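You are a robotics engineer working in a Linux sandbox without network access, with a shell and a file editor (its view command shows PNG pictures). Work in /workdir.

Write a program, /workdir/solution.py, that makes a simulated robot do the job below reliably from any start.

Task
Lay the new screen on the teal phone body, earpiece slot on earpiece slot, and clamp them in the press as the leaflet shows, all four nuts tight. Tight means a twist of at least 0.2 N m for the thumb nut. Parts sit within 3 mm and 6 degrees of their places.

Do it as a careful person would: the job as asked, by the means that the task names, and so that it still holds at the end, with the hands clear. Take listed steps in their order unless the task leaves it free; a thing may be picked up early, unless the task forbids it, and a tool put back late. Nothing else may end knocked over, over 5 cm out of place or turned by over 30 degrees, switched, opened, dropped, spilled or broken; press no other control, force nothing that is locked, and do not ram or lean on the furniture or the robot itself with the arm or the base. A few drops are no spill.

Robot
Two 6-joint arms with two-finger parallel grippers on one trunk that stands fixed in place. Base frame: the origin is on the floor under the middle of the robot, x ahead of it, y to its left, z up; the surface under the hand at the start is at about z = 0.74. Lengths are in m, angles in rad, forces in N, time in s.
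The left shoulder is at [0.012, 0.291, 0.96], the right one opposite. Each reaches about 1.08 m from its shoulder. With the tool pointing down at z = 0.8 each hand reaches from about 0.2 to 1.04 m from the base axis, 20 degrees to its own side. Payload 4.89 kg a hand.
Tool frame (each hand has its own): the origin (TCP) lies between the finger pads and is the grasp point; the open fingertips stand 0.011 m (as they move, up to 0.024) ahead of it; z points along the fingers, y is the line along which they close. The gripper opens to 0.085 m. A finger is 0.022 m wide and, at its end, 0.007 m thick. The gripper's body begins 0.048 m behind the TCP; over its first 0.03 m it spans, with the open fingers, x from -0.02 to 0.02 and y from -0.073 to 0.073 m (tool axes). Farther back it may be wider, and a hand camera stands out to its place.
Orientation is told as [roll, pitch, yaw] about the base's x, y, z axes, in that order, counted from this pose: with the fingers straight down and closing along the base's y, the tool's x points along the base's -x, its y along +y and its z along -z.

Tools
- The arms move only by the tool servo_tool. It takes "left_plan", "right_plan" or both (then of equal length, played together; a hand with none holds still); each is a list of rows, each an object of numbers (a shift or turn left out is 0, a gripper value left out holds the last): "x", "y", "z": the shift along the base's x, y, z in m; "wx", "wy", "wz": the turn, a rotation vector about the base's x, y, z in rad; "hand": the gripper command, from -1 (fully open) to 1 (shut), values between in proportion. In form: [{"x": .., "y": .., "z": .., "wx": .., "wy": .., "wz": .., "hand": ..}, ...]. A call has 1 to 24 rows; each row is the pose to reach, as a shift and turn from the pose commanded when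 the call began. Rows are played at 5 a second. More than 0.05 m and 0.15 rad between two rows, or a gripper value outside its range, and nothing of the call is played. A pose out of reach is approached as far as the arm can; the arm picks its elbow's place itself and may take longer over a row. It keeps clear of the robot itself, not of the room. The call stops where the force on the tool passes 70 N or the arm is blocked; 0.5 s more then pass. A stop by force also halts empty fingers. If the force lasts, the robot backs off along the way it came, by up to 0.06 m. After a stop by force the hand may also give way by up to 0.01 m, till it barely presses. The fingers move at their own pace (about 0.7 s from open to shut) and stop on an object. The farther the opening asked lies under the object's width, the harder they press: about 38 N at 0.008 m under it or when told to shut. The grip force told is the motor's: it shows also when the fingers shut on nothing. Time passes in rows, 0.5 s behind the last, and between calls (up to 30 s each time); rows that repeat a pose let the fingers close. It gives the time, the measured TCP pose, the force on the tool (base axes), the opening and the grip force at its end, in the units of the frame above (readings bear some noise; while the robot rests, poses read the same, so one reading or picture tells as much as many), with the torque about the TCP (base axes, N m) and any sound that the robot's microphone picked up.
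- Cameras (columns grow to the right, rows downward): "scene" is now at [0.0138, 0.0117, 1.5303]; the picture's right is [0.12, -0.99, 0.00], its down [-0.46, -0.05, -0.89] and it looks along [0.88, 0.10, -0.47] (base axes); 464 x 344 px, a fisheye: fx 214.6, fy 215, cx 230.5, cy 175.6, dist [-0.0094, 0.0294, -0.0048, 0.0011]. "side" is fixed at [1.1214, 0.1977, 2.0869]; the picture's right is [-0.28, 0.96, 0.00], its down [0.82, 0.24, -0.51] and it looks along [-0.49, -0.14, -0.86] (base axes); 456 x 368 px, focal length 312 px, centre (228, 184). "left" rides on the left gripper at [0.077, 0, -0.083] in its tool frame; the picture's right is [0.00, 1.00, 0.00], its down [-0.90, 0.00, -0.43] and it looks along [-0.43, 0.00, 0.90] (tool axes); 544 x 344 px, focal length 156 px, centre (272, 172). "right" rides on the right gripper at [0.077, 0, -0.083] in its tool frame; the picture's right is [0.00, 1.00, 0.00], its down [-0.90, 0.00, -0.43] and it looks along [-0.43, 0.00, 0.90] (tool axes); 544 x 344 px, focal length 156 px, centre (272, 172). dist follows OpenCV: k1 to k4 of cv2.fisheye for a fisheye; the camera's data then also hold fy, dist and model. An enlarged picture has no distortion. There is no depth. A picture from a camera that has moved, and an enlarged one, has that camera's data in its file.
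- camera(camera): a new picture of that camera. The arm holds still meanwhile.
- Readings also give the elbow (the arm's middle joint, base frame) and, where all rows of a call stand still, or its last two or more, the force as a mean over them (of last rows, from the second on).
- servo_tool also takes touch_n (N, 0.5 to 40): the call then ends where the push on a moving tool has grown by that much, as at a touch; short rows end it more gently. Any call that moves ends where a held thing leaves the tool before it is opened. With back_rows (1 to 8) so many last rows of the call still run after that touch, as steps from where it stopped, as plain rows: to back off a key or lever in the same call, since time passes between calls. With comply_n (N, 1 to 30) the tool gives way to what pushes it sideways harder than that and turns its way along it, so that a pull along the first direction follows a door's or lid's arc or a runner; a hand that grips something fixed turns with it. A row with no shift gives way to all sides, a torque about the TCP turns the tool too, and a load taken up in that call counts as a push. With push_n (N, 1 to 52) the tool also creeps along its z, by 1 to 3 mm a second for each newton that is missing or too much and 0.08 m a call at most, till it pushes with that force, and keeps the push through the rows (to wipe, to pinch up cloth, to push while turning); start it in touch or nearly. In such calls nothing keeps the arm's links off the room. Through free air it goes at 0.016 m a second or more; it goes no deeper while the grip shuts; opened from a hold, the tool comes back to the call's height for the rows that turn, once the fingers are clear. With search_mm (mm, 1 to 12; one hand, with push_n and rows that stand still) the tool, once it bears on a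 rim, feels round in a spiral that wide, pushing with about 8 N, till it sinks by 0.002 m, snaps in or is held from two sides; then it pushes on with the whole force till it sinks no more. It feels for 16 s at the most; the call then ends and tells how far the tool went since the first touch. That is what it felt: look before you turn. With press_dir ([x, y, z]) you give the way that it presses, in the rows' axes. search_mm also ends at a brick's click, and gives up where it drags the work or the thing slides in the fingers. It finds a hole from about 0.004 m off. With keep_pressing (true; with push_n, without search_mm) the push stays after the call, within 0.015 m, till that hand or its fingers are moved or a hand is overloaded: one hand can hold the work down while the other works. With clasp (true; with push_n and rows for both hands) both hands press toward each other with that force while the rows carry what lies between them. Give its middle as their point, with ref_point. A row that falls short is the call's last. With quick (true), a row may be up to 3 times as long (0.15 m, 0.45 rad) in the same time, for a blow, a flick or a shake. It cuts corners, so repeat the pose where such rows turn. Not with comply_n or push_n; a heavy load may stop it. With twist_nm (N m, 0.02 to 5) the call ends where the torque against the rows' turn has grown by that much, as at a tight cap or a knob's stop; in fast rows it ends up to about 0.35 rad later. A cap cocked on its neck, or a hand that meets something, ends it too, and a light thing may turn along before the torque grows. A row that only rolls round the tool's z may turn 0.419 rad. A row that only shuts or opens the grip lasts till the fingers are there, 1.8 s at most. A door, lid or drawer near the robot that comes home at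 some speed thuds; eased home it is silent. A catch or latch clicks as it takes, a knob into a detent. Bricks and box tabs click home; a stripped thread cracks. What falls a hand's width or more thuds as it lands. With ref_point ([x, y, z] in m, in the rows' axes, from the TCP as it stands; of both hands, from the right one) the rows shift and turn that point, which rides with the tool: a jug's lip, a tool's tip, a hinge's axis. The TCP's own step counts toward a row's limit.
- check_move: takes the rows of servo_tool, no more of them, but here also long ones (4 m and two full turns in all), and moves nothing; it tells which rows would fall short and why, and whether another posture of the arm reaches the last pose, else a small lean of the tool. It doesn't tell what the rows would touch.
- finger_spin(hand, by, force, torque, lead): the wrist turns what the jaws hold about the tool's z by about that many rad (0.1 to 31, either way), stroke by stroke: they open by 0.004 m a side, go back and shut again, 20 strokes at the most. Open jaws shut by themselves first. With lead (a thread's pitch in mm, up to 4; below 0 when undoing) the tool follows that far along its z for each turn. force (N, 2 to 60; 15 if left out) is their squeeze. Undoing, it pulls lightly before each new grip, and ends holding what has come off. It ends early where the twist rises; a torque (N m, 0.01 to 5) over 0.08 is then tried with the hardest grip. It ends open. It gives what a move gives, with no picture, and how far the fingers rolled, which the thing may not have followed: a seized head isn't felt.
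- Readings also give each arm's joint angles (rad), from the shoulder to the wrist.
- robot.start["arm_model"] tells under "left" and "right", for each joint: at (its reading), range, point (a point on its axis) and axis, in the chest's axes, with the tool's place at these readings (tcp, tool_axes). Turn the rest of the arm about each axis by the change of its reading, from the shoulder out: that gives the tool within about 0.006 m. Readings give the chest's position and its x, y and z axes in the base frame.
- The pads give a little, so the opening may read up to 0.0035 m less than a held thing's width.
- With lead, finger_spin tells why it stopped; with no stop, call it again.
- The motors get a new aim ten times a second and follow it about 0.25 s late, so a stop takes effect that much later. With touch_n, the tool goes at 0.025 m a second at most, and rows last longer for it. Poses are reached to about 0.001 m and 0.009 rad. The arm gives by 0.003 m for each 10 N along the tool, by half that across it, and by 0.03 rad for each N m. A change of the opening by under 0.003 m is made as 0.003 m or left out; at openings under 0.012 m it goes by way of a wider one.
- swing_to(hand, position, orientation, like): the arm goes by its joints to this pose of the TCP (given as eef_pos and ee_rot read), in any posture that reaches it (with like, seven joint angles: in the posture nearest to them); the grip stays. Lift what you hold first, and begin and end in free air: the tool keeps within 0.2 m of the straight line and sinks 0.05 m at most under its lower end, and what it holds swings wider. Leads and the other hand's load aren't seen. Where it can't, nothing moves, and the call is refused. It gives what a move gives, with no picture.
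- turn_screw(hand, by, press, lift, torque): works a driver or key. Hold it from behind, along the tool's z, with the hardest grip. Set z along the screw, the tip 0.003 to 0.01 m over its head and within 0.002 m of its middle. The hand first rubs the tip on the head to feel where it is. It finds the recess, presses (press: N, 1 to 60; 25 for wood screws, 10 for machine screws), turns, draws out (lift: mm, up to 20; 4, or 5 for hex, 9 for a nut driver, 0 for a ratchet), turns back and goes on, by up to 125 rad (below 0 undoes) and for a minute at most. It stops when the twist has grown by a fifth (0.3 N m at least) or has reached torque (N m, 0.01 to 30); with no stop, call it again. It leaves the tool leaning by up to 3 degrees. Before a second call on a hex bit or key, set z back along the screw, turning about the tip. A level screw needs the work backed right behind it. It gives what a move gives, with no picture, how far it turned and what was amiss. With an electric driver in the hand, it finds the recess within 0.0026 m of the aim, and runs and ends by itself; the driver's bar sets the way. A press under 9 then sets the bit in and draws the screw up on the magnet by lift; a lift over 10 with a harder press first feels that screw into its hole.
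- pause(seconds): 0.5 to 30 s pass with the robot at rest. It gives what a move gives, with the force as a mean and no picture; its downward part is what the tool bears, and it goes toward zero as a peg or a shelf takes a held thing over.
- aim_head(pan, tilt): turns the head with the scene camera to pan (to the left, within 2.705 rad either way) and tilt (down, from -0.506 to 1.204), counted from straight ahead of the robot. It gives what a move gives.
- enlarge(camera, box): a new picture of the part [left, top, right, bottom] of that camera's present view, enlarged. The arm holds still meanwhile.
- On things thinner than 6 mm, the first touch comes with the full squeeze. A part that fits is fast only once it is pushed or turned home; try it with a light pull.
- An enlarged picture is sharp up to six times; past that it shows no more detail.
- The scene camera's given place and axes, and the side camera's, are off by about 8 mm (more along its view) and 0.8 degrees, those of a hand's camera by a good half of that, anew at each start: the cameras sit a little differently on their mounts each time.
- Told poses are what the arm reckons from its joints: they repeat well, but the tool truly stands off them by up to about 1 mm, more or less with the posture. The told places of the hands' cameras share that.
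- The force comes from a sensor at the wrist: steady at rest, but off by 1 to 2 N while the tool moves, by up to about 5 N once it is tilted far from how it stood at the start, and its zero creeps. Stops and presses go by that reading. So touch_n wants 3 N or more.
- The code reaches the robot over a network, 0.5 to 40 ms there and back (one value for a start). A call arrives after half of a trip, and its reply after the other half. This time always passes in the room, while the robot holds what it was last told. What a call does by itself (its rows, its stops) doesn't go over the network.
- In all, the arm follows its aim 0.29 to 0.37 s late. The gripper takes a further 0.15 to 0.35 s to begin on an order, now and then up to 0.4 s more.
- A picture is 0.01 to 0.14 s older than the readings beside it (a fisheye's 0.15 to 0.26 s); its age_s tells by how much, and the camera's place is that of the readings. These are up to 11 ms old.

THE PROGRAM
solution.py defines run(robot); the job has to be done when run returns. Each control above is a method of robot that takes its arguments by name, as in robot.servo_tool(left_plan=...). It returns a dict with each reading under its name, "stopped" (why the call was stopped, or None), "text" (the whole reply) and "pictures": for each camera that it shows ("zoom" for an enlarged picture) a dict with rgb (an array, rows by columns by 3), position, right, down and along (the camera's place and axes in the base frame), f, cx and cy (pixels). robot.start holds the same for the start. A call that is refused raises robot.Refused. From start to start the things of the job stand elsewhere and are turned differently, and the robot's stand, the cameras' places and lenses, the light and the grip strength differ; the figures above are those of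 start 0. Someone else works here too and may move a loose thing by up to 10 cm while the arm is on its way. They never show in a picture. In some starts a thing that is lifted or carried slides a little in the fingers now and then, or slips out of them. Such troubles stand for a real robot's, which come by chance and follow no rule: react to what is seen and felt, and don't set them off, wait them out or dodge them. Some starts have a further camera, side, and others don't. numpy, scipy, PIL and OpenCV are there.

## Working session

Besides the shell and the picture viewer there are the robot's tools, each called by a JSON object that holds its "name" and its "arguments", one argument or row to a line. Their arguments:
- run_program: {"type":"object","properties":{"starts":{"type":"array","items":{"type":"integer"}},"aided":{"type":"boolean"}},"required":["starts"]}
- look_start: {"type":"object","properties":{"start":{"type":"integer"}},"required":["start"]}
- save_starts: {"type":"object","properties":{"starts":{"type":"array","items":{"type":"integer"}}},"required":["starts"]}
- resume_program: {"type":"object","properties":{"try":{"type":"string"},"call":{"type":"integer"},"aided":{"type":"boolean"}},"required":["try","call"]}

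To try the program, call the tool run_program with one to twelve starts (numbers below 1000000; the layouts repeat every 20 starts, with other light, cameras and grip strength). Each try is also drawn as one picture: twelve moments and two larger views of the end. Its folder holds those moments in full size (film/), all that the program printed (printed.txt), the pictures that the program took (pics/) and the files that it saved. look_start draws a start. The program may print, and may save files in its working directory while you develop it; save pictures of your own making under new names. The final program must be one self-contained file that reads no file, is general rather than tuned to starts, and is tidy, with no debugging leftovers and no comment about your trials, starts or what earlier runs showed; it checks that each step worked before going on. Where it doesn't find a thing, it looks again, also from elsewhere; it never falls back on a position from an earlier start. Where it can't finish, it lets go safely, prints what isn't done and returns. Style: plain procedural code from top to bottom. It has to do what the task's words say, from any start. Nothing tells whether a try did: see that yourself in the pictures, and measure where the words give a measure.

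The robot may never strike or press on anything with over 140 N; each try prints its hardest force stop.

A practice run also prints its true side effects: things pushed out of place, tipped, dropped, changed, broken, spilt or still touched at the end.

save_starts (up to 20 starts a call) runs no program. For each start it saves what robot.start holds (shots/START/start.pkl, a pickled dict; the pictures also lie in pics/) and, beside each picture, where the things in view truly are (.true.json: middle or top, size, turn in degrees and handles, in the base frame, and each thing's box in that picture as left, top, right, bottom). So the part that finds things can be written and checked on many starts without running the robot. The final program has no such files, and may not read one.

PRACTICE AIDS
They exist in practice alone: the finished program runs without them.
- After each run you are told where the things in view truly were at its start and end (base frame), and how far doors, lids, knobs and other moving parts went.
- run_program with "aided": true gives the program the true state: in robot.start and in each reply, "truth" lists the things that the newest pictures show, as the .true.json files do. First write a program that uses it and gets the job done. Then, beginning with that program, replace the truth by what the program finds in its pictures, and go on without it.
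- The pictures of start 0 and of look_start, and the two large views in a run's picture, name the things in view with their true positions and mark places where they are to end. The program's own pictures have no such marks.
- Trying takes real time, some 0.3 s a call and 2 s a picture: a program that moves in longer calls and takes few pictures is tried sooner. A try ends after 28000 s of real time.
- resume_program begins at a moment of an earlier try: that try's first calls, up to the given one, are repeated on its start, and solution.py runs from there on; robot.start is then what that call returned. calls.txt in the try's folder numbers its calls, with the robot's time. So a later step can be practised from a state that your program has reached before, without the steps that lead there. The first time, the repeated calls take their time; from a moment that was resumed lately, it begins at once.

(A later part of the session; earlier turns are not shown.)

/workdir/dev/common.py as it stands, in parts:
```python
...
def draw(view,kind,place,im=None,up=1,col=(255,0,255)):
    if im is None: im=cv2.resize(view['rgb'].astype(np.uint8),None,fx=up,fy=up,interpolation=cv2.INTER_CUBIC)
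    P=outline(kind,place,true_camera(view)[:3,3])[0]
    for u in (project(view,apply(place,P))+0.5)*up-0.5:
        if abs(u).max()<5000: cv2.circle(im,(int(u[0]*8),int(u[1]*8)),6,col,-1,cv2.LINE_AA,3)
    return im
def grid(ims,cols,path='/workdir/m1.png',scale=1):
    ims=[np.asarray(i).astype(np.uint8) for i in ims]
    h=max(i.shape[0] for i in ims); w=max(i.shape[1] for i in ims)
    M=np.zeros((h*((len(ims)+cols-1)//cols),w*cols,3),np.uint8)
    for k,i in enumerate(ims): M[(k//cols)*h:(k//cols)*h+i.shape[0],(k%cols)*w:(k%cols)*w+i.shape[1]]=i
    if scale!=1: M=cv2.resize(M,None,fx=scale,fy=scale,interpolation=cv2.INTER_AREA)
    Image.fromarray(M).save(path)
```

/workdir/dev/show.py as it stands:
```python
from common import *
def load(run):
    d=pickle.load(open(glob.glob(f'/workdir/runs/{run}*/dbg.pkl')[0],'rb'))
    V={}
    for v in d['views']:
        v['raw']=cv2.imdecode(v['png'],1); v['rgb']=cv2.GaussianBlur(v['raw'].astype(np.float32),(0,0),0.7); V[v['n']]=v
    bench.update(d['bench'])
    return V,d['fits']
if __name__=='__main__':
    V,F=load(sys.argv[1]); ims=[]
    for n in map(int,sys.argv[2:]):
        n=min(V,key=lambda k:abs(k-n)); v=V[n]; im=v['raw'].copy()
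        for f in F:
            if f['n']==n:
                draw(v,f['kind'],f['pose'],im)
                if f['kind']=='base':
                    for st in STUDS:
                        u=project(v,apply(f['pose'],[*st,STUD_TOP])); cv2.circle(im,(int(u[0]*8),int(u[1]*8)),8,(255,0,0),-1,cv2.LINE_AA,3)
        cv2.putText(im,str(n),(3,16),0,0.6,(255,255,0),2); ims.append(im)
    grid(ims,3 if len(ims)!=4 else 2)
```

View /workdir/m1.png

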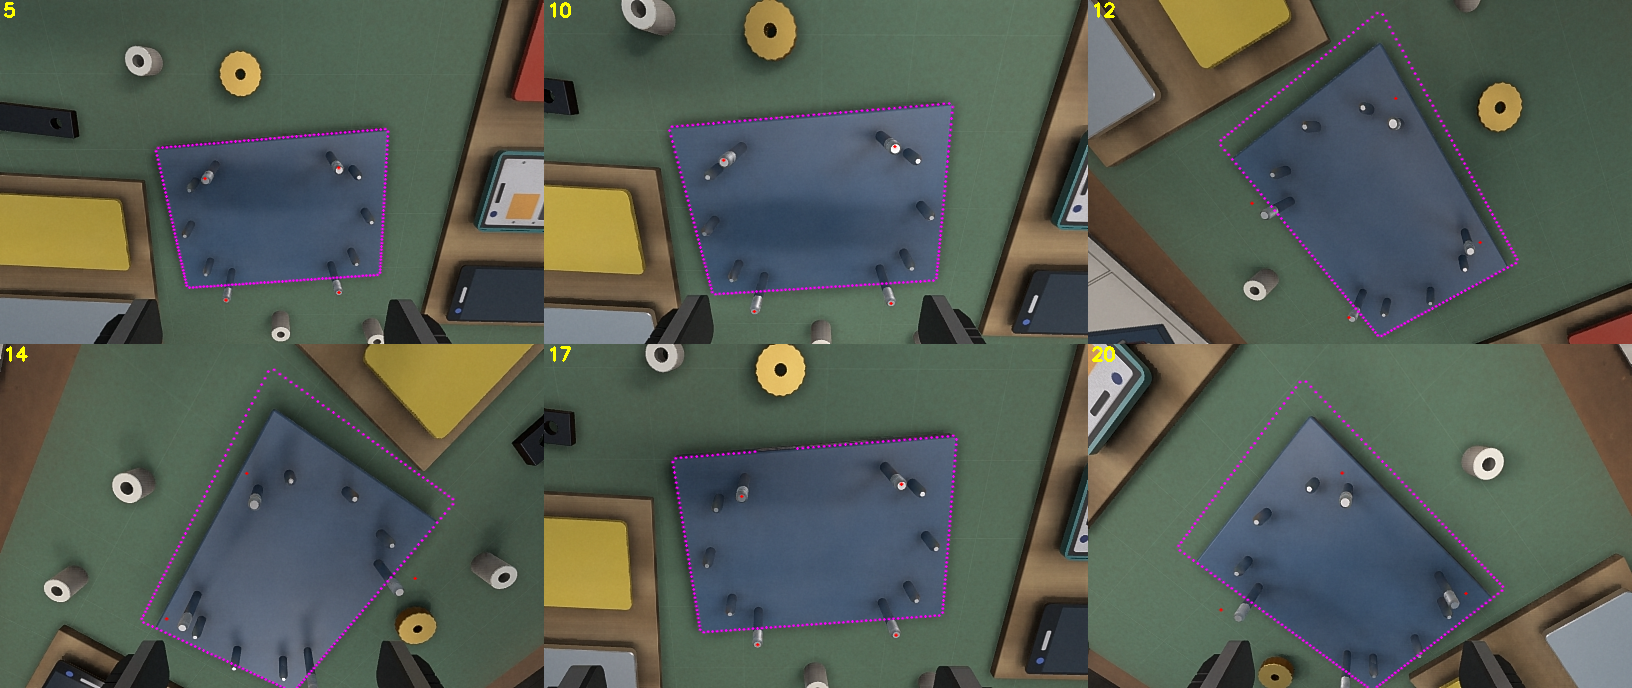

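```bash
cd /workdir; grep -h "calibrate True" runs/*/log.txt | sed 's/.*True//; s/|.*//' | tr -d '[]' | python3 -c "
import sys,numpy as np
a=np.array([list(map(float,l.split())) for l in sys.stdin]); a=np.unique(a.round(3),axis=0)
np.set_printoptions(precision=4,suppress=True)
print(len(a)); print(a.std(0)); print(a.min(0)); print(a.max(0)); print(np.sort(a[:,2]))"
grep -l "calibrate False" runs/*/log.txt; cat dev/t_cal.py; cat dev/common.py
```

```text
64
[0.0026 0.0029 0.0056 0.0051 0.0061 0.0048]
[-0.005 -0.006 -0.014 -0.01  -0.01  -0.012]
[0.006 0.009 0.01  0.014 0.014 0.012]
[-0.014 -0.012 -0.009 -0.009 -0.008 -0.008 -0.007 -0.007 -0.007 -0.007
 -0.007 -0.006 -0.006 -0.005 -0.004 -0.004 -0.004 -0.003 -0.003 -0.003
 -0.002 -0.002 -0.001 -0.     0.    -0.    -0.     0.     0.     0.
  0.     0.001  0.001  0.001  0.002  0.002  0.002  0.002  0.002  0.002
  0.002  0.002  0.003  0.003  0.003  0.003  0.003  0.003  0.004  0.004
  0.005  0.006  0.006  0.006  0.007  0.007  0.008  0.008  0.008  0.008
  0.008  0.01   0.01   0.01 ]
runs/024_start92/log.txt
runs/033_start213/log.txt
from common import *
D='/workdir/runs/004_start0/pics/'
balance_white(make_view(loadpic('/workdir/shots/0/pics/000_right'),0.085))
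views=[make_view(loadpic(D+f'{n:03d}_zoom'),0.085) for n in (16,19,23,26,30,34,37,41,44)]
places=[]
for v in views:
    sc,p=detect(v,'base',np.array([.85,-.183]),(0.03,0.03),0.74)[0]
    p,q=fit(v,'base',p,(.01,.01,.01,0.02,0.02,.1),0.006); places.append(p); print(round(sc,2),round(q,2),p[:3,3],np.degrees(yaw_of(p)))
edges=[find_edges(v,'base',p,0.0008) for v,p in zip(views,places)]
p0=places[0]
def P(x): return flat_pose(p0[0,3]+x[6],p0[1,3]+x[7],0.74,yaw_of(p0)+x[8])@pose([0,0,0.014])@pose([0,0,0],[x[9],x[10],0])@pose([0,0,-0.014])
for it in range(2):
  for free_size in (0,1):
    def res(x):
        out=[]
        for v,e in zip(views,edges):
            e=(e[0]*[1+x[11]*free_size,1+x[12]*free_size,1],)+e[1:]
            out.append(edge_errors(v,P(x),e,x[:6]))
        return np.concatenate(out)/0.2
    s=least_squares(res,np.zeros(13),loss='cauchy',x_scale=1e-3); print(s.x,np.median(abs(s.fun))*0.2)
  bench['mount']=s.x[:6]
  edges=[find_edges(v,'base',P(s.x),0.0008) for v in views]
SIZE['base']=(0.16*(1+s.x[11]),0.116*(1+s.x[12]),0.014)
ims=[]
for v in views:
    p,q=fit(v,'base',P(s.x),(.005,.005,0,0,0,.05)); print(round(q,2),(p[:3,3]-P(s.x)[:3,3])*1000,np.degrees(yaw_of(p)))
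    row=[]
    for st in STUDS:
        c=apply(p,[*st,STUD_TOP]); u=project(v,c)
        M=np.array([[6,0,60-6*u[0]],[0,6,60-6*u[1]]]); im=cv2.warpAffine(v['rgb'].astype(np.uint8),M,(120,120),flags=cv2.INTER_CUBIC)
        for a in np.linspace(0,6.28,12,endpoint=False):
            w=(project(v,c+0.0022*np.array([np.cos(a),np.sin(a),0]))-u)*6+60; cv2.circle(im,(int(w[0]+.5),int(w[1]+.5)),1,(255,0,0),-1)
        row.append(im)
    ims.append(np.vstack(row))
Image.fromarray(np.hstack(ims)).save('../m1.png')
SIZE['base']=(0.16,0.116,0.014)
ims=[]
for v in views:
    p=P(s.x); e=find_edges(v,'base',p,0.0012); r=-edge_errors(v,p,e); eye=apply(inverse(p),true_camera(v)[:3,3]); line=''
    for ax,sg in ((0,1),(0,-1),(1,1),(1,-1)):
        m=abs(e[0][:,ax]-sg*SIZE['base'][ax]/2)<1e-6
        if m.sum()>3: line+=f" | face {1000*(sg*eye[ax]-SIZE['base'][ax]/2):5.0f} r {np.median(r[m]):5.2f} sd {np.std(r[m]):.2f}"
    print(line)
import pickle, json, glob, time, sys
from PIL import Image
exec(''.join(open(f).read() for f in sorted(glob.glob('/workdir/src/[a-y]_*.py'))))
np.set_printoptions(precision=4,suppress=True,linewidth=170)
bench.update(table=0.74,mount=np.zeros(6),white=np.zeros(3))
CAMERA=np.array([[0,0.9027,0.4303,-0.077],[1,0,0,0],[0,0.4303,-0.9027,0.083],[0,0,0,1]]); arm['camera']=CAMERA
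NAME={'press base':'base','silicone bed':'bed','bare phone body':'body','new screen':'screen','soft pad':'pad','pressure plate':'plate','clamp bar':'bar','stop sleeve':'sleeve','thumb nut':'nut'}
def tpose(t): return flat_pose(*t['centre'][:2],t['foot_top_z'][0],np.radians(t['yaw']+(90 if t['name']=='clamp bar' else 0)))
def mv(pic,opening=0.085): return make_view(pic,told_camera(pic)@inverse(CAMERA),opening)
def loadpic(f):
    c={k:np.array(v) for k,v in json.load(open(f+'.json')).items()}; c['rgb']=np.array(Image.open(f+'.png').convert('RGB')); return c
def draw(view,kind,place,im=None,up=1,col=(255,0,255)):
    if im is None: im=cv2.resize(view['rgb'].astype(np.uint8),None,fx=up,fy=up,interpolation=cv2.INTER_CUBIC)
    P=outline(kind,place,true_camera(view)[:3,3])[0]
    for u in (project(view,apply(place,P))+0.5)*up-0.5:
        if abs(u).max()<5000: cv2.circle(im,(int(u[0]*8),int(u[1]*8)),6,col,-1,cv2.LINE_AA,3)
    return im
def grid(ims,cols,path='/workdir/m1.png',scale=1):
    ims=[np.asarray(i).astype(np.uint8) for i in ims]
    h=max(i.shape[0] for i in ims); w=max(i.shape[1] for i in ims)
    M=np.zeros((h*((len(ims)+cols-1)//cols),w*cols,3),np.uint8)
    for k,i in enumerate(ims): M[(k//cols)*h:(k//cols)*h+i.shape[0],(k%cols)*w:(k%cols)*w+i.shape[1]]=i
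    if scale!=1: M=cv2.resize(M,None,fx=scale,fy=scale,interpolation=cv2.INTER_AREA)
    Image.fromarray(M).save(path)
```

```bash
cd /workdir; for r in runs/033_*; do echo "== $r"; grep -E "False|missed|blocked|STOP|SOUND|push|NO ROOM|survey" $r/log.txt | grep -v "the twist\|STOP finger_spin\|STOP servo_tool touch\|at a touch" | cut -c1-170 | head -20; grep tighten $r/log.txt | sed 's/.*\] \[//' | awk '{print $(NF-5)}' | tr '\n' ' '; echo; done
```

```text
== runs/033_start210
[35 t57] survey bed556,-5 bod643,-11 scr733,-20 pad652,-434 pla739,-440 bar569,-400 bar567,-562 nut525,-427 nut570,-300 nut823,-517 nut585,-221 sle531,-326 sle501,-234 sl
[207 t298] missed sleeve | w 0.0073 g 0.1
[213 t305] locate sleeve False 0.0 [0. 0. 0.] [ 495.2 -150.9  739.9]  | w 0.0851 g 0.0
[223 t317] survey bar571,-400 bar567,-564 nut525,-428 nut571,-300 nut823,-518 nut585,-221 sle498,-242 sle527,-365 | w 0.0851 g 0.0
[276 t390] locate bar on edge False 0.0 [26. -1. 91.] [ 568.2 -399.6  731.6]  | w 0.0851 g 0.1
[286 t403] survey bar567,-564 bar760,-246 nut525,-428 nut585,-221 nut823,-517 nut570,-299 | w 0.0851 g 0.0
[291 t410] locate bar on edge False 0.0 [ -31.  -16. -118.] [ 756.1 -251.3  785.1]  | w 0.0851 g 0.0
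[301 t430] survey bar567,-564 bar569,-400 nut584,-221 nut525,-428 nut573,-299 nut822,-518 | w 0.0851 g 0.1
[311 t454] STOP servo_tool stopped in row 7 (right hand): the held thing left the tool; the commanded pose is now the measured one [0.6083, -0.3381, 0.8401] | w 0.0099 g 
[316 t460] locate bar on edge False 0.0 [ 27.  12. 143.] [ 609.2 -339.5  750.2]  | w 0.0848 g 0.1
[326 t476] survey bar663,-310 bar567,-564 nut525,-428 nut571,-299 nut584,-221 nut822,-518 | w 0.0848 g 0.0
[343 t509] STOP servo_tool stopped in row 3 (right hand): it sank and bears again, or is held from two sides; the commanded pose is now the measured one [0.6938, -0.2013,
[379 t577] STOP servo_tool stopped in row 3 (right hand): it sank and bears again, or is held from two sides; the commanded pose is now the measured one [0.7612, -0.2454,
[581 t1350] STOP servo_tool stopped in row 3 (right hand): it sank and bears again, or is held from two sides; the commanded pose is now the measured one [0.7348, -0.2829
0.39] 0.42] 0.35] 0.35] 
== runs/033_start211
[35 t58] survey bed619,15 bod712,18 scr799,15 pad742,-399 pla832,-402 bar635,-352 bar583,-346 nut589,-180 nut615,-116 nut534,-32 nut528,51 sle722,-111 sle632,-165 sle593,
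[246 t353] STOP servo_tool stopped in row 3 (right hand): it sank and bears again, or is held from two sides; the commanded pose is now the measured one [0.7093, -0.1676,
[336 t518] STOP servo_tool stopped in row 3 (right hand): it sank and bears again, or is held from two sides; the commanded pose is now the measured one [0.7872, -0.1755,
0.34] 0.34] 0.34] 0.37] 
== runs/033_start212
[35 t60] survey bed573,-30 bod663,-33 scr753,-39 pad744,-453 pla825,-414 bar609,-426 bar537,-434 nut636,-251 nut640,-307 nut554,-343 nut636,-534 sle585,-165 sle870,-214 s
[218 t315] STOP servo_tool stopped in row 3 (right hand): it sank and bears again, or is held from two sides; the commanded pose is now the measured one [0.6918, -0.268, 
[271 t386] STOP servo_tool stopped in row 3 (right hand): it sank and bears again, or is held from two sides; the commanded pose is now the measured one [0.7358, -0.2684,
[281 t400] STOP servo_tool stopped in row 3 (right hand): it sank and bears again, or is held from two sides; the commanded pose is now the measured one [0.7349, -0.269, 
[290 t413] STOP servo_tool stopped in row 3 (right hand): it sank and bears again, or is held from two sides; the commanded pose is now the measured one [0.735, -0.2691, 
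[298 t424] STOP servo_tool stopped in row 3 (right hand): it sank and bears again, or is held from two sides; the commanded pose is now the measured one [0.7359, -0.2687,
[306 t433] STOP servo_tool stopped in row 3 (right hand): it sank and bears again, or is held from two sides; the commanded pose is now the measured one [0.7359, -0.2677,
[329 t476] STOP servo_tool stopped in row 3 (right hand): it sank and bears again, or is held from two sides; the commanded pose is now the measured one [0.7354, -0.268, 
[339 t494] STOP servo_tool stopped in row 3 (right hand): it sank and bears again, or is held from two sides; the commanded pose is now the measured one [0.7363, -0.2693,
[349 t505] STOP servo_tool stopped in row 3 (right hand): it sank and bears again, or is held from two sides; the commanded pose is now the measured one [0.7367, -0.2679,
[358 t517] STOP servo_tool stopped in row 3 (right hand): it sank and bears again, or is held from two sides; the commanded pose is now the measured one [0.7373, -0.2691,
[368 t529] STOP servo_tool stopped in row 3 (right hand): it sank and bears again, or is held from two sides; the commanded pose is now the measured one [0.7372, -0.268, 
[471 t693] STOP servo_tool stopped in row 3 (right hand): it sank and bears again, or is held from two sides; the commanded pose is now the measured one [0.7343, -0.1883,
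0.35] 0.36] 0.33] 0.34] 
== runs/033_start213
[22 t41] calibrate False [0. 0. 0. 0. 0. 0.] | w 0.0851 g 0.0
[43 t81] calibrate False [0. 0. 0. 0. 0. 0.] | w 0.0848 g 0.1
[64 t121] calibrate False [0. 0. 0. 0. 0. 0.] | w 0.0848 g 0.1
[85 t161] calibrate False [0. 0. 0. 0. 0. 0.] | w 0.0851 g 0.0

== runs/033_start214
[34 t59] survey bed611,-83 bod698,-77 scr788,-71 pad716,-518 pla803,-533 bar637,-457 bar573,-443 nut644,-219 nut530,-115 nut620,-576 nut554,-590 sle874,-217 sle857,-381 s
[208 t308] STOP servo_tool stopped in row 3 (right hand): it sank and bears again, or is held from two sides; the commanded pose is now the measured one [0.7264, -0.3286,
[281 t408] STOP servo_tool stopped in row 3 (right hand): it sank and bears again, or is held from two sides; the commanded pose is now the measured one [0.7651, -0.2479,
[361 t691] STOP servo_tool stopped in row 3 (right hand): it sank and bears again, or is held from two sides; the commanded pose is now the measured one [0.7197, -0.2527,
0.37] 0.36] 0.33] 0.36] 
== runs/033_start215
[35 t59] survey bed644,45 bod734,36 scr824,24 pad737,-384 pla827,-375 bar585,-355 bar633,-403 nut632,-151 nut596,-90 nut871,-110 nut555,-224 sle668,-251 sle565,-26 sle529
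[141 t223] STOP servo_tool stopped in row 20 (right hand): the held thing left the tool; the commanded pose is now the measured one [0.779, -0.22, 0.834] | w 0.0483 g 0.1
[318 t475] STOP servo_tool stopped in row 12 (right hand): the held thing left the tool; the commanded pose is now the measured one [0.7519, -0.1677, 0.8404] | w 0.0101 g
[351 t536] STOP servo_tool stopped in row 3 (right hand): it sank and bears again, or is held from two sides; the commanded pose is now the measured one [0.7659, -0.1413,
[534 t1280] STOP servo_tool stopped in row 4 (right hand): the held thing left the tool; the commanded pose is now the measured one [0.7037, -0.1753, 0.8403] | w 0.0181 g
[539 t1284] locate nut False 0.0 [-142.   72.   41.] [ 717.8 -174.3  760.2]  | w 0.0844 g 0.1
[549 t1298] survey nut610,-209 | w 0.0844 g 0.0
0.34] 0.32] 0.34] 0.32] 
== runs/033_start216
[34 t58] survey bed599,-19 bod689,-13 scr779,-7 pad680,-391 pla767,-403 bar575,-445 bar511,-507 nut793,-154 nut526,-193 nut551,-133 nut501,-94 sle571,-236 sle500,-318 sle
[167 t266] STOP servo_tool stopped in row 3 (right hand): it sank and bears again, or is held from two sides; the commanded pose is now the measured one [0.7317, -0.2528,
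[304 t438] STOP servo_tool stopped in row 4 (right hand): the held thing left the tool; the commanded pose is now the measured one [0.7937, -0.1559, 0.8399] | w 0.0148 g 
[330 t488] STOP servo_tool stopped in row 4 (right hand): the held thing left the tool; the commanded pose is now the measured one [0.5505, -0.1335, 0.84] | w 0.0148 g 0.
0.35] 0.36] 0.32] 0.37] 
== runs/033_start217
[34 t57] survey bed520,36 bod613,36 scr703,33 pad610,-375 pla700,-375 bar523,-346 bar441,-344 nut554,-81 nut475,-182 nut783,-91 nut438,47 sle567,-145 sle778,-205 sle446,-
[146 t227] STOP servo_tool stopped in row 4 (right hand): the held thing left the tool; the commanded pose is now the measured one [0.7001, -0.375, 0.8398] | w 0.0485 g 0
[269 t382] blocked 0.0029 | w 0.0261 g 0.4
[285 t413] STOP servo_tool stopped in row 3 (right hand): it sank and bears again, or is held from two sides; the commanded pose is now the measured one [0.6715, -0.219, 
[303 t449] STOP servo_tool stopped in row 3 (right hand): it sank and bears again, or is held from two sides; the commanded pose is now the measured one [0.6641, -0.2192,
[322 t483] STOP servo_tool stopped in row 3 (right hand): it sank and bears again, or is held from two sides; the commanded pose is now the measured one [0.6614, -0.2207,
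[498 t1067] STOP servo_tool stopped in row 5 (right hand): the held thing left the tool; the commanded pose is now the measured one [0.5184, -0.194, 0.8401] | w 0.0182 g 
[503 t1072] locate nut False 0.0 [0. 0. 0.] [ 518.5 -194.   748.1]  | w 0.0851 g 0.0
[513 t1084] survey nut439,47 nut468,-187 | w 0.0851 g 0.0
[520 t1111] blocked 0.0028 | w 0.0343 g 0.9
[526 t1120] locate nut False 0.5225 [ -13.   81. -105.] [ 466.6 -174.1  751.9]  | w 0.0848 g 0.1
[536 t1140] survey nut439,47 nut468,-188 | w 0.0848 g 0.0
0.33] 0.19] 0.36] 0.35] 
== runs/033_start218
[34 t56] survey bed662,33 bod752,36 scr842,39 pad752,-393 pla842,-381 bar667,-386 bar627,-398 nut658,-215 nut588,-181 nut595,-254 nut578,-330 sle681,-89 sle638,-294 sle55
[192 t302] STOP servo_tool stopped in row 3 (right hand): it sank and bears again, or is held from two sides; the commanded pose is now the measured one [0.8261, -0.2315,
[267 t413] STOP servo_tool stopped in row 3 (right hand): it sank and bears again, or is held from two sides; the commanded pose is now the measured one [0.8095, -0.1415,
[291 t452] STOP servo_tool stopped in row 3 (right hand): it sank and bears again, or is held from two sides; the commanded pose is now the measured one [0.7849, -0.2168,
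0.37] 0.37] 0.35] 0.33] 
== runs/033_start219
[34 t57] survey bed561,-16 bod651,-7 scr741,-4 pad636,-430 pla720,-463 bar477,-402 bar521,-566 nut723,-233 nut486,-226 nut527,-319 nut519,-151 sle435,-233 sle463,-304 sle
0.34] 0.33] 0.49] 0.39] 
== runs/033_start225
[34 t56] survey bed564,-92 bod651,-83 scr741,-80 pad678,-485 pla768,-494 bar525,-444 bar545,-600 nut593,-290 nut497,-281 nut844,-157 nut485,-33 sle619,-196 sle513,-345 sl
[191 t278] STOP servo_tool stopped in row 3 (right hand): it sank and bears again, or is held from two sides; the commanded pose is now the measured one [0.672, -0.2341, 
[267 t368] STOP servo_tool stopped in row 3 (right hand): it sank and bears again, or is held from two sides; the commanded pose is now the measured one [0.7054, -0.3184,
[305 t436] STOP servo_tool stopped in row 3 (right hand): it sank and bears again, or is held from two sides; the commanded pose is now the measured one [0.7163, -0.2382,
0.33] 0.32] 0.33] 0.35] 
== runs/033_start229
[35 t60] survey bed616,32 bod706,35 scr796,35 pad745,-415 pla829,-382 bar609,-397 bar563,-405 nut627,-240 nut607,-154 nut882,-133 nut531,-318 sle834,-76 sle652,-343 sle55
[190 t284] STOP servo_tool stopped in row 3 (right hand): it sank and bears again, or is held from two sides; the commanded pose is now the measured one [0.6984, -0.1297,
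[199 t295] STOP servo_tool stopped in row 3 (right hand): it sank and bears again, or is held from two sides; the commanded pose is now the measured one [0.6989, -0.1294,
[206 t312] STOP servo_tool stopped in row 3 (right hand): it sank and bears again, or is held from two sides; the commanded pose is now the measured one [0.6984, -0.1308,
[229 t346] STOP servo_tool stopped in row 3 (right hand): it sank and bears again, or is held from two sides; the commanded pose is now the measured one [0.7016, -0.2095,
[280 t417] STOP servo_tool stopped in row 3 (right hand): it sank and bears again, or is held from two sides; the commanded pose is now the measured one [0.7469, -0.2076,
0.33] 0.32] 0.36] 0.34] 
```

```bash
cd /workdir; grep -E "tighten|spin" runs/033_start217/log.txt | cut -c1-250 | tail -24; echo; sed -n '/\[262 /,/\[385 /p' runs/033_start212/log.txt | grep -v "STOP\|fit base\|follow_base" | cut -c1-170 | head -120
```

```text
[446 t846] spin [ 0.6088 -0.1387  0.8172] , tilt: [-0.363, 0.925] fingers rolled: 2.601 strokes: 2 | w 0.0393 g 0.0
[448 t886] spin [ 0.6087 -0.1388  0.8114] , tilt: [-0.363, 0.925] fingers rolled: 7.802 strokes: 4 | w 0.0389 g 0.0
[450 t917] spin [ 0.609  -0.1391  0.8113] , tilt: [-0.363, 0.925] fingers rolled: 7.802 strokes: 4 | w 0.0389 g 0.1
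[452 t958] spin [ 0.6088 -0.1391  0.8113] , tilt: [-0.363, 0.925] fingers rolled: 7.802 strokes: 4 | w 0.0389 g 0.0
[454 t989] spin [ 0.6089 -0.1393  0.8114] , tilt: [-0.363, 0.925] fingers rolled: 7.802 strokes: 4 | w 0.0389 g 0.0
[456 t1017] STOP finger_spin the twist at the wrist rose to the torque asked for [0.6088, -0.1393, 0.812] | w 0.0393 g 0.0
[456 t1017] spin [ 0.6088 -0.1393  0.812 ] , tilt: [-0.363, 0.925] fingers rolled: 3.752 strokes: 4 stopped: the twist at the wrist rose to the torque asked for | w 0.0393 g 0.0
[481 t1045] tighten [26.1, 26.1, 25.7, 25.7, 24.8, 24.4, 24.1, 24.1, 24.1, 24.4] [0.   0.22 0.29 0.31 0.31 0.28 0.25 0.23 0.19] | w 0.0257 g 22.2
[566 t1223] spin [ 0.6056 -0.2197  0.8158] , tilt: [-0.363, 0.925] fingers rolled: 2.601 strokes: 2 | w 0.0363 g 0.0
[568 t1263] spin [ 0.6059 -0.2189  0.8114] , tilt: [-0.363, 0.925] fingers rolled: 7.802 strokes: 4 | w 0.0383 g 0.1
[570 t1295] spin [ 0.606  -0.2187  0.8115] , tilt: [-0.363, 0.925] fingers rolled: 7.802 strokes: 4 | w 0.0383 g 0.0
[572 t1334] spin [ 0.6053 -0.2187  0.8116] , tilt: [-0.363, 0.925] fingers rolled: 7.802 strokes: 4 | w 0.038 g 0.0
[574 t1366] spin [ 0.6058 -0.219   0.8108] , tilt: [-0.363, 0.925] fingers rolled: 7.802 strokes: 4 | w 0.038 g 0.0
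[576 t1401] STOP finger_spin the twist at the wrist rose to the torque asked for [0.6062, -0.2187, 0.8121] | w 0.0373 g 0.0
[576 t1401] spin [ 0.6062 -0.2187  0.8121] , tilt: [-0.363, 0.925] fingers rolled: 3.857 strokes: 4 stopped: the twist at the wrist rose to the torque asked for | w 0.0373 g 0.0
[597 t1423] tighten [25.7, 24.8, 24.4, 24.1, 24.1, 24.4, 24.8, 25.1, 25.7, 26.1] [0.   0.22 0.23 0.25 0.36] | w 0.0244 g 22.2
[619 t1458] spin [ 0.696  -0.1418  0.8176] , tilt: [-0.363, 0.925] fingers rolled: 2.601 strokes: 2 | w 0.0363 g 0.0
[621 t1500] spin [ 0.696  -0.1411  0.8112] , tilt: [-0.363, 0.925] fingers rolled: 7.802 strokes: 4 | w 0.036 g 0.0
[623 t1532] spin [ 0.696  -0.1418  0.8119] , tilt: [-0.363, 0.925] fingers rolled: 7.802 strokes: 4 | w 0.036 g 0.1
[625 t1572] spin [ 0.6962 -0.1418  0.8114] , tilt: [-0.363, 0.925] fingers rolled: 7.802 strokes: 4 | w 0.036 g 0.0
[627 t1603] spin [ 0.6961 -0.1413  0.8115] , tilt: [-0.363, 0.925] fingers rolled: 7.802 strokes: 4 | w 0.036 g 0.1
[629 t1642] STOP finger_spin the twist at the wrist rose to the torque asked for [0.6962, -0.1413, 0.81] | w 0.0373 g 0.1
[629 t1642] spin [ 0.6962 -0.1413  0.81  ] , tilt: [-0.363, 0.925] fingers rolled: 5.864 strokes: 4 stopped: the twist at the wrist rose to the torque asked for | w 0.0373 g 0.1
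[649 t1666] tighten [24.1, 24.1, 24.1, 24.1, 24.4, 25.1, 25.7, 25.7, 26.1, 26.1] [0.   0.27 0.28 0.35] | w 0.0244 g 22.5

[262 t367] fit bar q 0.91 d [-1.44  0.33  0.  ] [ 0.   0.  -0.4]  | w 0.0179 g 25.9
[262 t367] fit bar q 0.96 d [ 1.48 -0.06 -0.01] [-0.  -3.7  0.2]  | w 0.0179 g 25.9
[263 t369] lifted bar | w 0.0179 g 25.6
[265 t373] fit bar q 0.89 d [-0.76 -0.05  0.34] [-0.   1.5 -0.1]  | w 0.0179 g 25.1
[265 t373] fit bar q 0.91 d [-0.74 -0.03  6.58] [-0.   1.7 -0.1]  | w 0.0179 g 25.1
[265 t373] fit bar q 0.65 d [-1.25 -0.11  0.15] [0.  0.7 0.1]  | w 0.0179 g 25.1
[265 t373] fit bar q 0.78 d [-2.14 -0.06  0.38] [-0.   1.7 -0. ]  | w 0.0179 g 25.1
[265 t373] fit bar q 0.56 d [ 0.27 -0.08  0.3 ] [0.  1.1 0. ]  | w 0.0179 g 25.1
[265 t373] fit bar q 0.62 d [ 0.23 -0.06  0.18] [-0.   1.7 -0. ]  | w 0.0179 g 25.1
[265 t373] slide bar 0.8889 0.9117 [-0.7602 -0.0524  0.341 ] 1.5015 | w 0.0179 g 25.1
[270 t378] put bar 0.0107 | w 0.0179 g 25.4
[271 t386] search -0.0 stopped in row 3 (right hand): it sank and bears again, or is held from two sides; the commanded pose is now the measured one | w 0.0179 g 25.4
[272 t386] fit bar q 0.89 d [-0.95  0.27  2.16] [-0.   6.4 -0.8]  | w 0.0179 g 25.4
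[272 t386] fit bar q 0.88 d [-0.92  0.27  8.06] [-0.   6.2 -0.8]  | w 0.0179 g 25.4
[272 t386] fit bar q 0.67 d [-0.02  0.32  2.76] [-0.   6.4 -0.8]  | w 0.0179 g 25.4
[272 t386] fit bar q 0.89 d [-4.94  0.28  2.16] [-0.   6.4 -0.8]  | w 0.0179 g 25.4
[272 t386] fit bar q 0.60 d [-0.32  0.41  3.53] [-0.1  7.2 -0.9]  | w 0.0179 g 25.4
[272 t386] fit bar q 0.67 d [-1.84  0.16  1.21] [-0.   6.  -0.7]  | w 0.0179 g 25.4
[272 t386] slide bar 0.8929 2.9193 [-0.9464  0.2729  2.1588] 6.4462 | w 0.0179 g 25.4
[272 t386] off [-3.763   0.6959  2.2543] [-0.0113  6.8595 -0.4334] | w 0.0179 g 25.4
[275 t388] fit bar q 0.91 d [ 1.15 -0.27 -1.02] [-0.  -4.2  0.8]  | w 0.0179 g 25.4
[275 t388] slide bar 0.9074 1.9423 [ 1.1542 -0.2675 -1.02  ] -4.246 | w 0.0179 g 25.4
[280 t392] put bar 0.019 | w 0.0179 g 25.1
[281 t400] search 0.0009 stopped in row 3 (right hand): it sank and bears again, or is held from two sides; the commanded pose is now the measured one | w 0.0179 g 25.4
[282 t400] fit bar q 0.59 d [-1.49 -0.1  14.39] [-0.  21.7 -0.2]  | w 0.0179 g 25.4
[282 t400] fit bar q 0.80 d [-1.16  0.27  7.38] [-0.   6.  -0.6]  | w 0.0179 g 25.4
[282 t400] fit bar q 0.62 d [-1.4   0.24  2.11] [-0.   6.2 -0.5]  | w 0.0179 g 25.4
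[282 t400] fit bar q 0.70 d [-0.97  0.2   0.49] [-0.   5.1 -0.6]  | w 0.0179 g 25.4
[282 t400] fit bar q 0.54 d [-0.98  0.25  0.33] [-0.   2.2 -0.4]  | w 0.0179 g 25.4
[282 t400] fit bar q 0.68 d [ 0.21  0.06 -0.23] [0.  1.3 0. ]  | w 0.0179 g 25.4
[282 t400] slide bar 0.7963 2.4693 [-1.1636  0.2718  1.3804] 6.0069 | w 0.0179 g 25.4
[282 t400] off [-1.9268  1.2223  2.3808] [ 0.0123  6.6152 -0.9815] | w 0.0179 g 25.4
[285 t402] fit bar q 0.91 d [ 1.16 -0.18 -1.23] [-0.  -4.7  0.6]  | w 0.0179 g 25.0
[285 t402] slide bar 0.9074 2.0524 [ 1.1639 -0.181  -1.2281] -4.6603 | w 0.0179 g 25.0
[289 t406] put bar 0.0059 | w 0.0179 g 25.4
[290 t413] search 0.0012 stopped in row 3 (right hand): it sank and bears again, or is held from two sides; the commanded pose is now the measured one | w 0.0179 g 25.9
[291 t413] fit bar q 0.92 d [-2.28  0.35  2.83] [-0.1  6.7 -1. ]  | w 0.0179 g 25.9
[291 t413] slide bar 0.9231 4.0951 [-2.2756  0.3463  2.8281] 6.6895 | w 0.0179 g 25.9
[291 t413] off [-2.9421  1.146   4.1522] [-0.2832  7.8355 -1.1828] | w 0.0179 g 25.9
[294 t416] fit bar q 0.94 d [ 2.29 -0.29 -2.07] [-0.  -4.9  0.8]  | w 0.0179 g 25.7
[294 t416] slide bar 0.9444 3.5102 [ 2.2874 -0.2903 -2.0702] -4.8588 | w 0.0179 g 25.7
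[297 t418] put bar 0.0188 | w 0.0179 g 25.8
[298 t424] search 0.0047 stopped in row 3 (right hand): it sank and bears again, or is held from two sides; the commanded pose is now the measured one | w 0.0179 g 25.5
[299 t424] fit bar q 0.91 d [ 0.17 -0.1  -0.36] [0.  0.  0.3]  | w 0.0179 g 25.5
[299 t424] slide bar 0.9074 0.4264 [ 0.1719 -0.0992 -0.3598] 0.025 | w 0.0179 g 25.5
[299 t424] off [-0.5733  0.537   4.6717] [-0.0412  0.2893  0.1779] | w 0.0179 g 25.5
[302 t426] fit bar q 0.93 d [-0.11 -0.03 -0.11] [0.  1.2 0.1]  | w 0.0179 g 25.0
[302 t426] slide bar 0.9259 0.3951 [-0.1096 -0.0274 -0.1147] 1.1725 | w 0.0179 g 25.0
[305 t429] put bar 0.0166 | w 0.0179 g 25.2
[306 t433] search 0.0048 stopped in row 3 (right hand): it sank and bears again, or is held from two sides; the commanded pose is now the measured one | w 0.0179 g 25.5
[307 t433] fit bar q 0.94 d [-0.85  0.21  1.16] [-0.   5.5 -0.7]  | w 0.0179 g 25.5
[307 t433] slide bar 0.9444 2.1076 [-0.8516  0.208   1.1628] 5.4704 | w 0.0179 g 25.5
[307 t433] off [-1.7228  0.1654  6.0288] [ 0.2909  5.939  -0.9792] | w 0.0179 g 25.5
[316 t451] fit bar q 0.81 d [ 2.95 -1.57  0.43] [-0.5  0.8  0.8]  | w 0.0847 g 0.1
[316 t451] fit bar q 0.81 d [1.11 0.4  0.2 ] [-0.6  0.8 -1.5]  | w 0.0847 g 0.1
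[316 t451] fit bar q 0.84 d [-0.05 -0.09  0.  ] [0.  0.  0.2]  | w 0.0847 g 0.1
[316 t451] locate bar True 0.805 [-0.  1. 94.] [ 610.2 -421.6  740.7]  | w 0.0847 g 0.1
[316 t451] plan bar [  0.   0. -86.] [ 0.7353 -0.2682  0.7773] [0. 0. 1.] 0 | w 0.0847 g 0.1
[320 t461] fit bar q 0.93 d [-0.96  0.46  0.  ] [ 0.   0.  -0.7]  | w 0.0179 g 25.1
[320 t461] fit bar q 0.98 d [ 1.29 -0.07  0.17] [-0.  -3.2  0.2]  | w 0.0179 g 25.1
[321 t463] lifted bar | w 0.0179 g 24.1
[323 t467] fit bar q 0.93 d [-1.43  0.13  1.24] [-0.   4.2 -0.4]  | w 0.0179 g 24.1
[323 t467] slide bar 0.9259 2.1716 [-1.4254  0.1308  1.2393] 4.1913 | w 0.0179 g 24.1
[328 t471] put bar 0.0202 | w 0.0179 g 24.7
[329 t476] search 0.0006 stopped in row 3 (right hand): it sank and bears again, or is held from two sides; the commanded pose is now the measured one | w 0.0179 g 24.3
[330 t476] fit bar q 0.96 d [-1.5   0.13  1.09] [-0.   5.3 -0.3]  | w 0.0179 g 24.3
[330 t476] slide bar 0.9615 2.2677 [-1.5005  0.1343  1.09  ] 5.2541 | w 0.0179 g 24.3
[330 t476] off [-2.8027  0.7555  1.7792] [ 0.49    5.7885 -0.6521] | w 0.0179 g 24.3
[333 t479] fit bar q 0.96 d [ 2.17 -0.21 -0.38] [-0.  -4.   0.7]  | w 0.0179 g 24.1
[333 t479] slide bar 0.963 2.4749 [ 2.1698 -0.2069 -0.3789] -3.9591 | w 0.0179 g 24.1
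[338 t484] put bar 0.0056 | w 0.0179 g 24.5
[339 t494] search 0.0008 stopped in row 3 (right hand): it sank and bears again, or is held from two sides; the commanded pose is now the measured one | w 0.0179 g 24.8
[340 t494] fit bar q 0.91 d [-1.91  0.3   1.86] [-0.1  5.9 -1.1]  | w 0.0179 g 24.8
[340 t494] slide bar 0.9057 3.202 [-1.9081  0.2953  1.8578] 5.9482 | w 0.0179 g 24.8
[340 t494] off [-2.6506  1.7904  2.6832] [-0.0607  5.8182 -1.0788] | w 0.0179 g 24.8
[343 t496] fit bar q 1.00 d [ 1.65 -0.13 -0.81] [-0.  -3.8  0.6]  | w 0.0179 g 24.7
[343 t496] slide bar 1.0 2.2192 [ 1.654  -0.1311 -0.808 ] -3.7536 | w 0.0179 g 24.7
[348 t500] put bar 0.0184 | w 0.0179 g 24.6
[349 t505] search 0.0018 stopped in row 3 (right hand): it sank and bears again, or is held from two sides; the commanded pose is now the measured one | w 0.0179 g 24.4
[350 t505] fit bar q 0.89 d [-0.37  0.12  1.3 ] [-0.   5.9 -0.2]  | w 0.0179 g 24.4
[350 t505] fit bar q 0.92 d [-0.47  0.13  7.59] [-0.   6.8 -0.3]  | w 0.0179 g 24.4
[350 t505] fit bar q 0.60 d [-0.73  0.23  2.31] [-0.   7.7 -0.4]  | w 0.0179 g 24.4
[350 t505] fit bar q 0.94 d [-3.65  0.06  1.04] [-0.   5.9 -0.1]  | w 0.0179 g 24.4
[350 t505] fit bar q 0.65 d [-0.73  0.24  3.16] [-0.   8.  -0.4]  | w 0.0179 g 24.4
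[350 t505] fit bar q 0.59 d [-1.09  0.08  0.53] [-0.   6.  -0.1]  | w 0.0179 g 24.4
[350 t505] slide bar 0.8923 2.1598 [-0.3685  0.1213  1.3047] 5.8818 | w 0.0179 g 24.4
[350 t505] off [-1.4188  0.2144  3.2459] [ 0.4741  6.7544 -0.6209] | w 0.0179 g 24.4
[353 t508] fit bar q 0.91 d [ 0.25 -0.21 -0.39] [-0.  -3.   0.6]  | w 0.0179 g 24.9
[353 t508] slide bar 0.9074 1.0315 [ 0.2545 -0.2116 -0.3888] -3.0362 | w 0.0179 g 24.9
[357 t512] put bar 0.0072 | w 0.0179 g 24.7
[358 t517] search 0.0031 stopped in row 3 (right hand): it sank and bears again, or is held from two sides; the commanded pose is now the measured one | w 0.0179 g 24.3
[359 t517] fit bar q 0.93 d [ 0.6  -0.07 -2.06] [-0.  -2.4  0.2]  | w 0.0179 g 24.3
[359 t517] slide bar 0.9259 1.7266 [ 0.5985 -0.0709 -2.0598] -2.3977 | w 0.0179 g 24.3
[359 t517] off [0.2253 0.8842 1.0181] [ 0.1344 -1.6112 -0.1455] | w 0.0179 g 24.3
[362 t520] fit bar q 0.96 d [-0.32  0.04  1.08] [-0.   1.9 -0.2]  | w 0.0179 g 24.2
[362 t520] slide bar 0.963 0.9875 [-0.3211  0.0447  1.0813] 1.8839 | w 0.0179 g 24.2
[367 t524] put bar 0.0161 | w 0.0179 g 24.3
[368 t529] search 0.002 stopped in row 3 (right hand): it sank and bears again, or is held from two sides; the commanded pose is now the measured one | w 0.0179 g 24.1
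[369 t529] fit bar q 0.95 d [-0.5   0.33  2.38] [-0.   6.1 -0.9]  | w 0.0179 g 24.1
[369 t529] slide bar 0.9538 2.4955 [-0.496   0.3276  2.3768] 6.14 | w 0.0179 g 24.1
[369 t529] off [-1.3616  0.2262  4.488 ] [ 0.2553  7.5079 -0.5949] | w 0.0179 g 24.1
[378 t547] fit bar q 0.80 d [ 2.43 -0.88  0.66] [-0.6 -0.2  1.1]  | w 0.0844 g 0.0
[378 t547] fit bar q 0.81 d [ 0.41 -0.76  0.66] [-0.7 -0.3 -0.1]  | w 0.0844 g 0.0
[378 t547] fit bar q 0.84 d [ 0.16 -0.12  0.  ] [ 0.   0.  -0.1]  | w 0.0844 g 0.0
[378 t547] locate bar True 0.8 [-1. -0. 95.] [ 611.  -419.1  740.9]  | w 0.0844 g 0.0
[378 t547] plan bar [  0.   0. -85.] [ 0.7353 -0.2685  0.7773] [0. 0. 1.] 0 | w 0.0844 g 0.0
[382 t557] fit bar q 0.91 d [-1.21 -0.64  0.  ] [ 0.   0.  -0.8]  | w 0.0179 g 29.3
[382 t557] fit bar q 0.98 d [ 1.2  -0.04  0.54] [-0.  -2.7  0.1]  | w 0.0179 g 29.3
[383 t559] lifted bar | w 0.0179 g 29.7
[385 t562] fit bar q 0.94 d [-0.92 -0.02 -0.35] [-0.   1.2 -0.1]  | w 0.0179 g 29.5
```

```bash
cd /workdir/dev; python3 - <<'P'
from show import *
V,F=load('033_start212'); ims=[]
for n in (262,265,266,272,275,282,299,330,359):
    v=V[n]; im=v['raw'].copy()
    fs=[f for f in F if f['n']==n]
    f=max(fs,key=lambda f:f['q']); draw(v,f['kind'],f['pose'],im)
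    cv2.putText(im,str(n),(3,16),0,0.6,(255,255,0),2); ims.append(im)
grid(ims,3)
P
cd ..; sed -n '/\[385 /,/\[400 /p' runs/033_start212/log.txt | grep -v "STOP\|fit ba\|follow_base" | cut -c1-170; grep -E "^(26[0-9]|27[0-9]|28[0-2]) " runs/033_start212/all.txt | cut -c1-220; grep calibrate runs/033_start212/log.txt
```

```text
[385 t562] slide bar 0.9444 0.6271 [-0.9173 -0.0201 -0.346 ] 1.242 | w 0.0179 g 29.5
[390 t567] put bar 0.0041 | w 0.0179 g 29.0
[391 t584] search -0.001 None | w 0.0179 g 29.9
[392 t584] slide bar 0.9615 3.4132 [-1.9458  0.2506  2.4474] 5.0205 | w 0.0179 g 29.9
[392 t584] off [-2.9008  1.4198  1.428 ] [-0.6184  4.6464 -1.0569] | w 0.0179 g 29.9
[395 t587] slide bar 1.0 3.6932 [ 2.6925 -0.2262 -1.8156] -4.8566 | w 0.0179 g 28.9
[399 t592] put bar -0.0001 | w 0.0179 g 29.0
260 servo_tool {'right_plan': 20, 'touch_n': 4.0} [0.6088, -0.4244, 0.765] [0.002, -0.003, -1.525] [-0.4, -0.3, 0.7] 0.0258 0.1 None
261 servo_tool {'right_plan': 1} [0.6088, -0.4244, 0.765] [0.002, -0.005, -1.525] [-0.4, -0.4, 0.8] 0.0179 25.9 None
263 servo_tool {'right_plan': 4} [0.6088, -0.4242, 0.8402] [0.002, -0.003, -1.525] [0.0, 0.0, -0.8] 0.0179 25.6 None
264 servo_tool {'right_plan': 16} [0.733, -0.2682, 0.8398] [0.003, -0.004, 0.014] [-0.2, -0.4, 0.2] 0.0179 25.1 None
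267 servo_tool {'right_plan': 1} [0.7337, -0.2683, 0.8226] [0.003, 0.021, 0.014] [-0.5, -0.2, -0.2] 0.0179 25.9 None
268 servo_tool {'right_plan': 1} [0.733, -0.2675, 0.8225] [0.004, 0.019, 0.023] [-0.3, -0.7, 0.0] 0.0179 24.9 None
269 servo_tool {'right_plan': 1} [0.7338, -0.2682, 0.8236] [-0.002, 0.026, 0.014] [-0.2, -0.3, -0.1] 0.0179 25.5 None
270 servo_tool {'right_plan': 13, 'touch_n': 4.0} [0.7343, -0.2682, 0.8124] [0.004, 0.019, 0.014] [1.9, -0.6, -0.9] 0.0179 25.4 stopped in row 5 (right hand): the force on the tool changed by as much as was asked; the co
271 servo_tool {'right_plan': 3, 'push_n': 6, 'search_mm': 3} [0.7358, -0.2684, 0.8017] [0.002, 0.014, 0.023] [-0.5, -0.3, 1.9] 0.0179 25.4 stopped in row 3 (right hand): it sank and bears again, or is held from two side
273 servo_tool {'right_plan': 2} [0.7359, -0.2684, 0.8352] [0.003, 0.012, 0.023] [-0.2, -0.1, -0.1] 0.0179 25.1 None
274 servo_tool {'right_plan': 5} [0.7346, -0.2676, 0.8375] [0.0, 0.131, 0.031] [-0.3, -0.7, 0.1] 0.0179 25.4 None
277 servo_tool {'right_plan': 1} [0.7345, -0.2676, 0.8222] [0.005, 0.063, 0.016] [-0.8, -0.3, 0.7] 0.0179 26.0 None
278 servo_tool {'right_plan': 1} [0.7342, -0.269, 0.8209] [0.005, 0.063, 0.016] [0.0, -0.4, 0.4] 0.0179 25.5 None
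279 servo_tool {'right_plan': 1} [0.735, -0.2681, 0.8217] [-0.002, 0.058, 0.025] [-0.2, -0.7, 0.1] 0.0179 25.2 None
280 servo_tool {'right_plan': 13, 'touch_n': 4.0} [0.7345, -0.2676, 0.8197] [0.005, 0.063, 0.016] [0.1, -0.4, -0.2] 0.0179 25.1 stopped in row 4 (right hand): the force on the tool changed by as much as was asked; the co
281 servo_tool {'right_plan': 3, 'push_n': 6, 'search_mm': 3} [0.7349, -0.269, 0.8016] [0.002, 0.049, 0.012] [-0.1, -0.2, 1.5] 0.0179 25.4 stopped in row 3 (right hand): it sank and bears again, or is held from two sides
[23 t44] calibrate True [-0.0042  0.0063 -0.0143 -0.0026 -0.0073  0.0121] | w 0.0847 g 0.1
```

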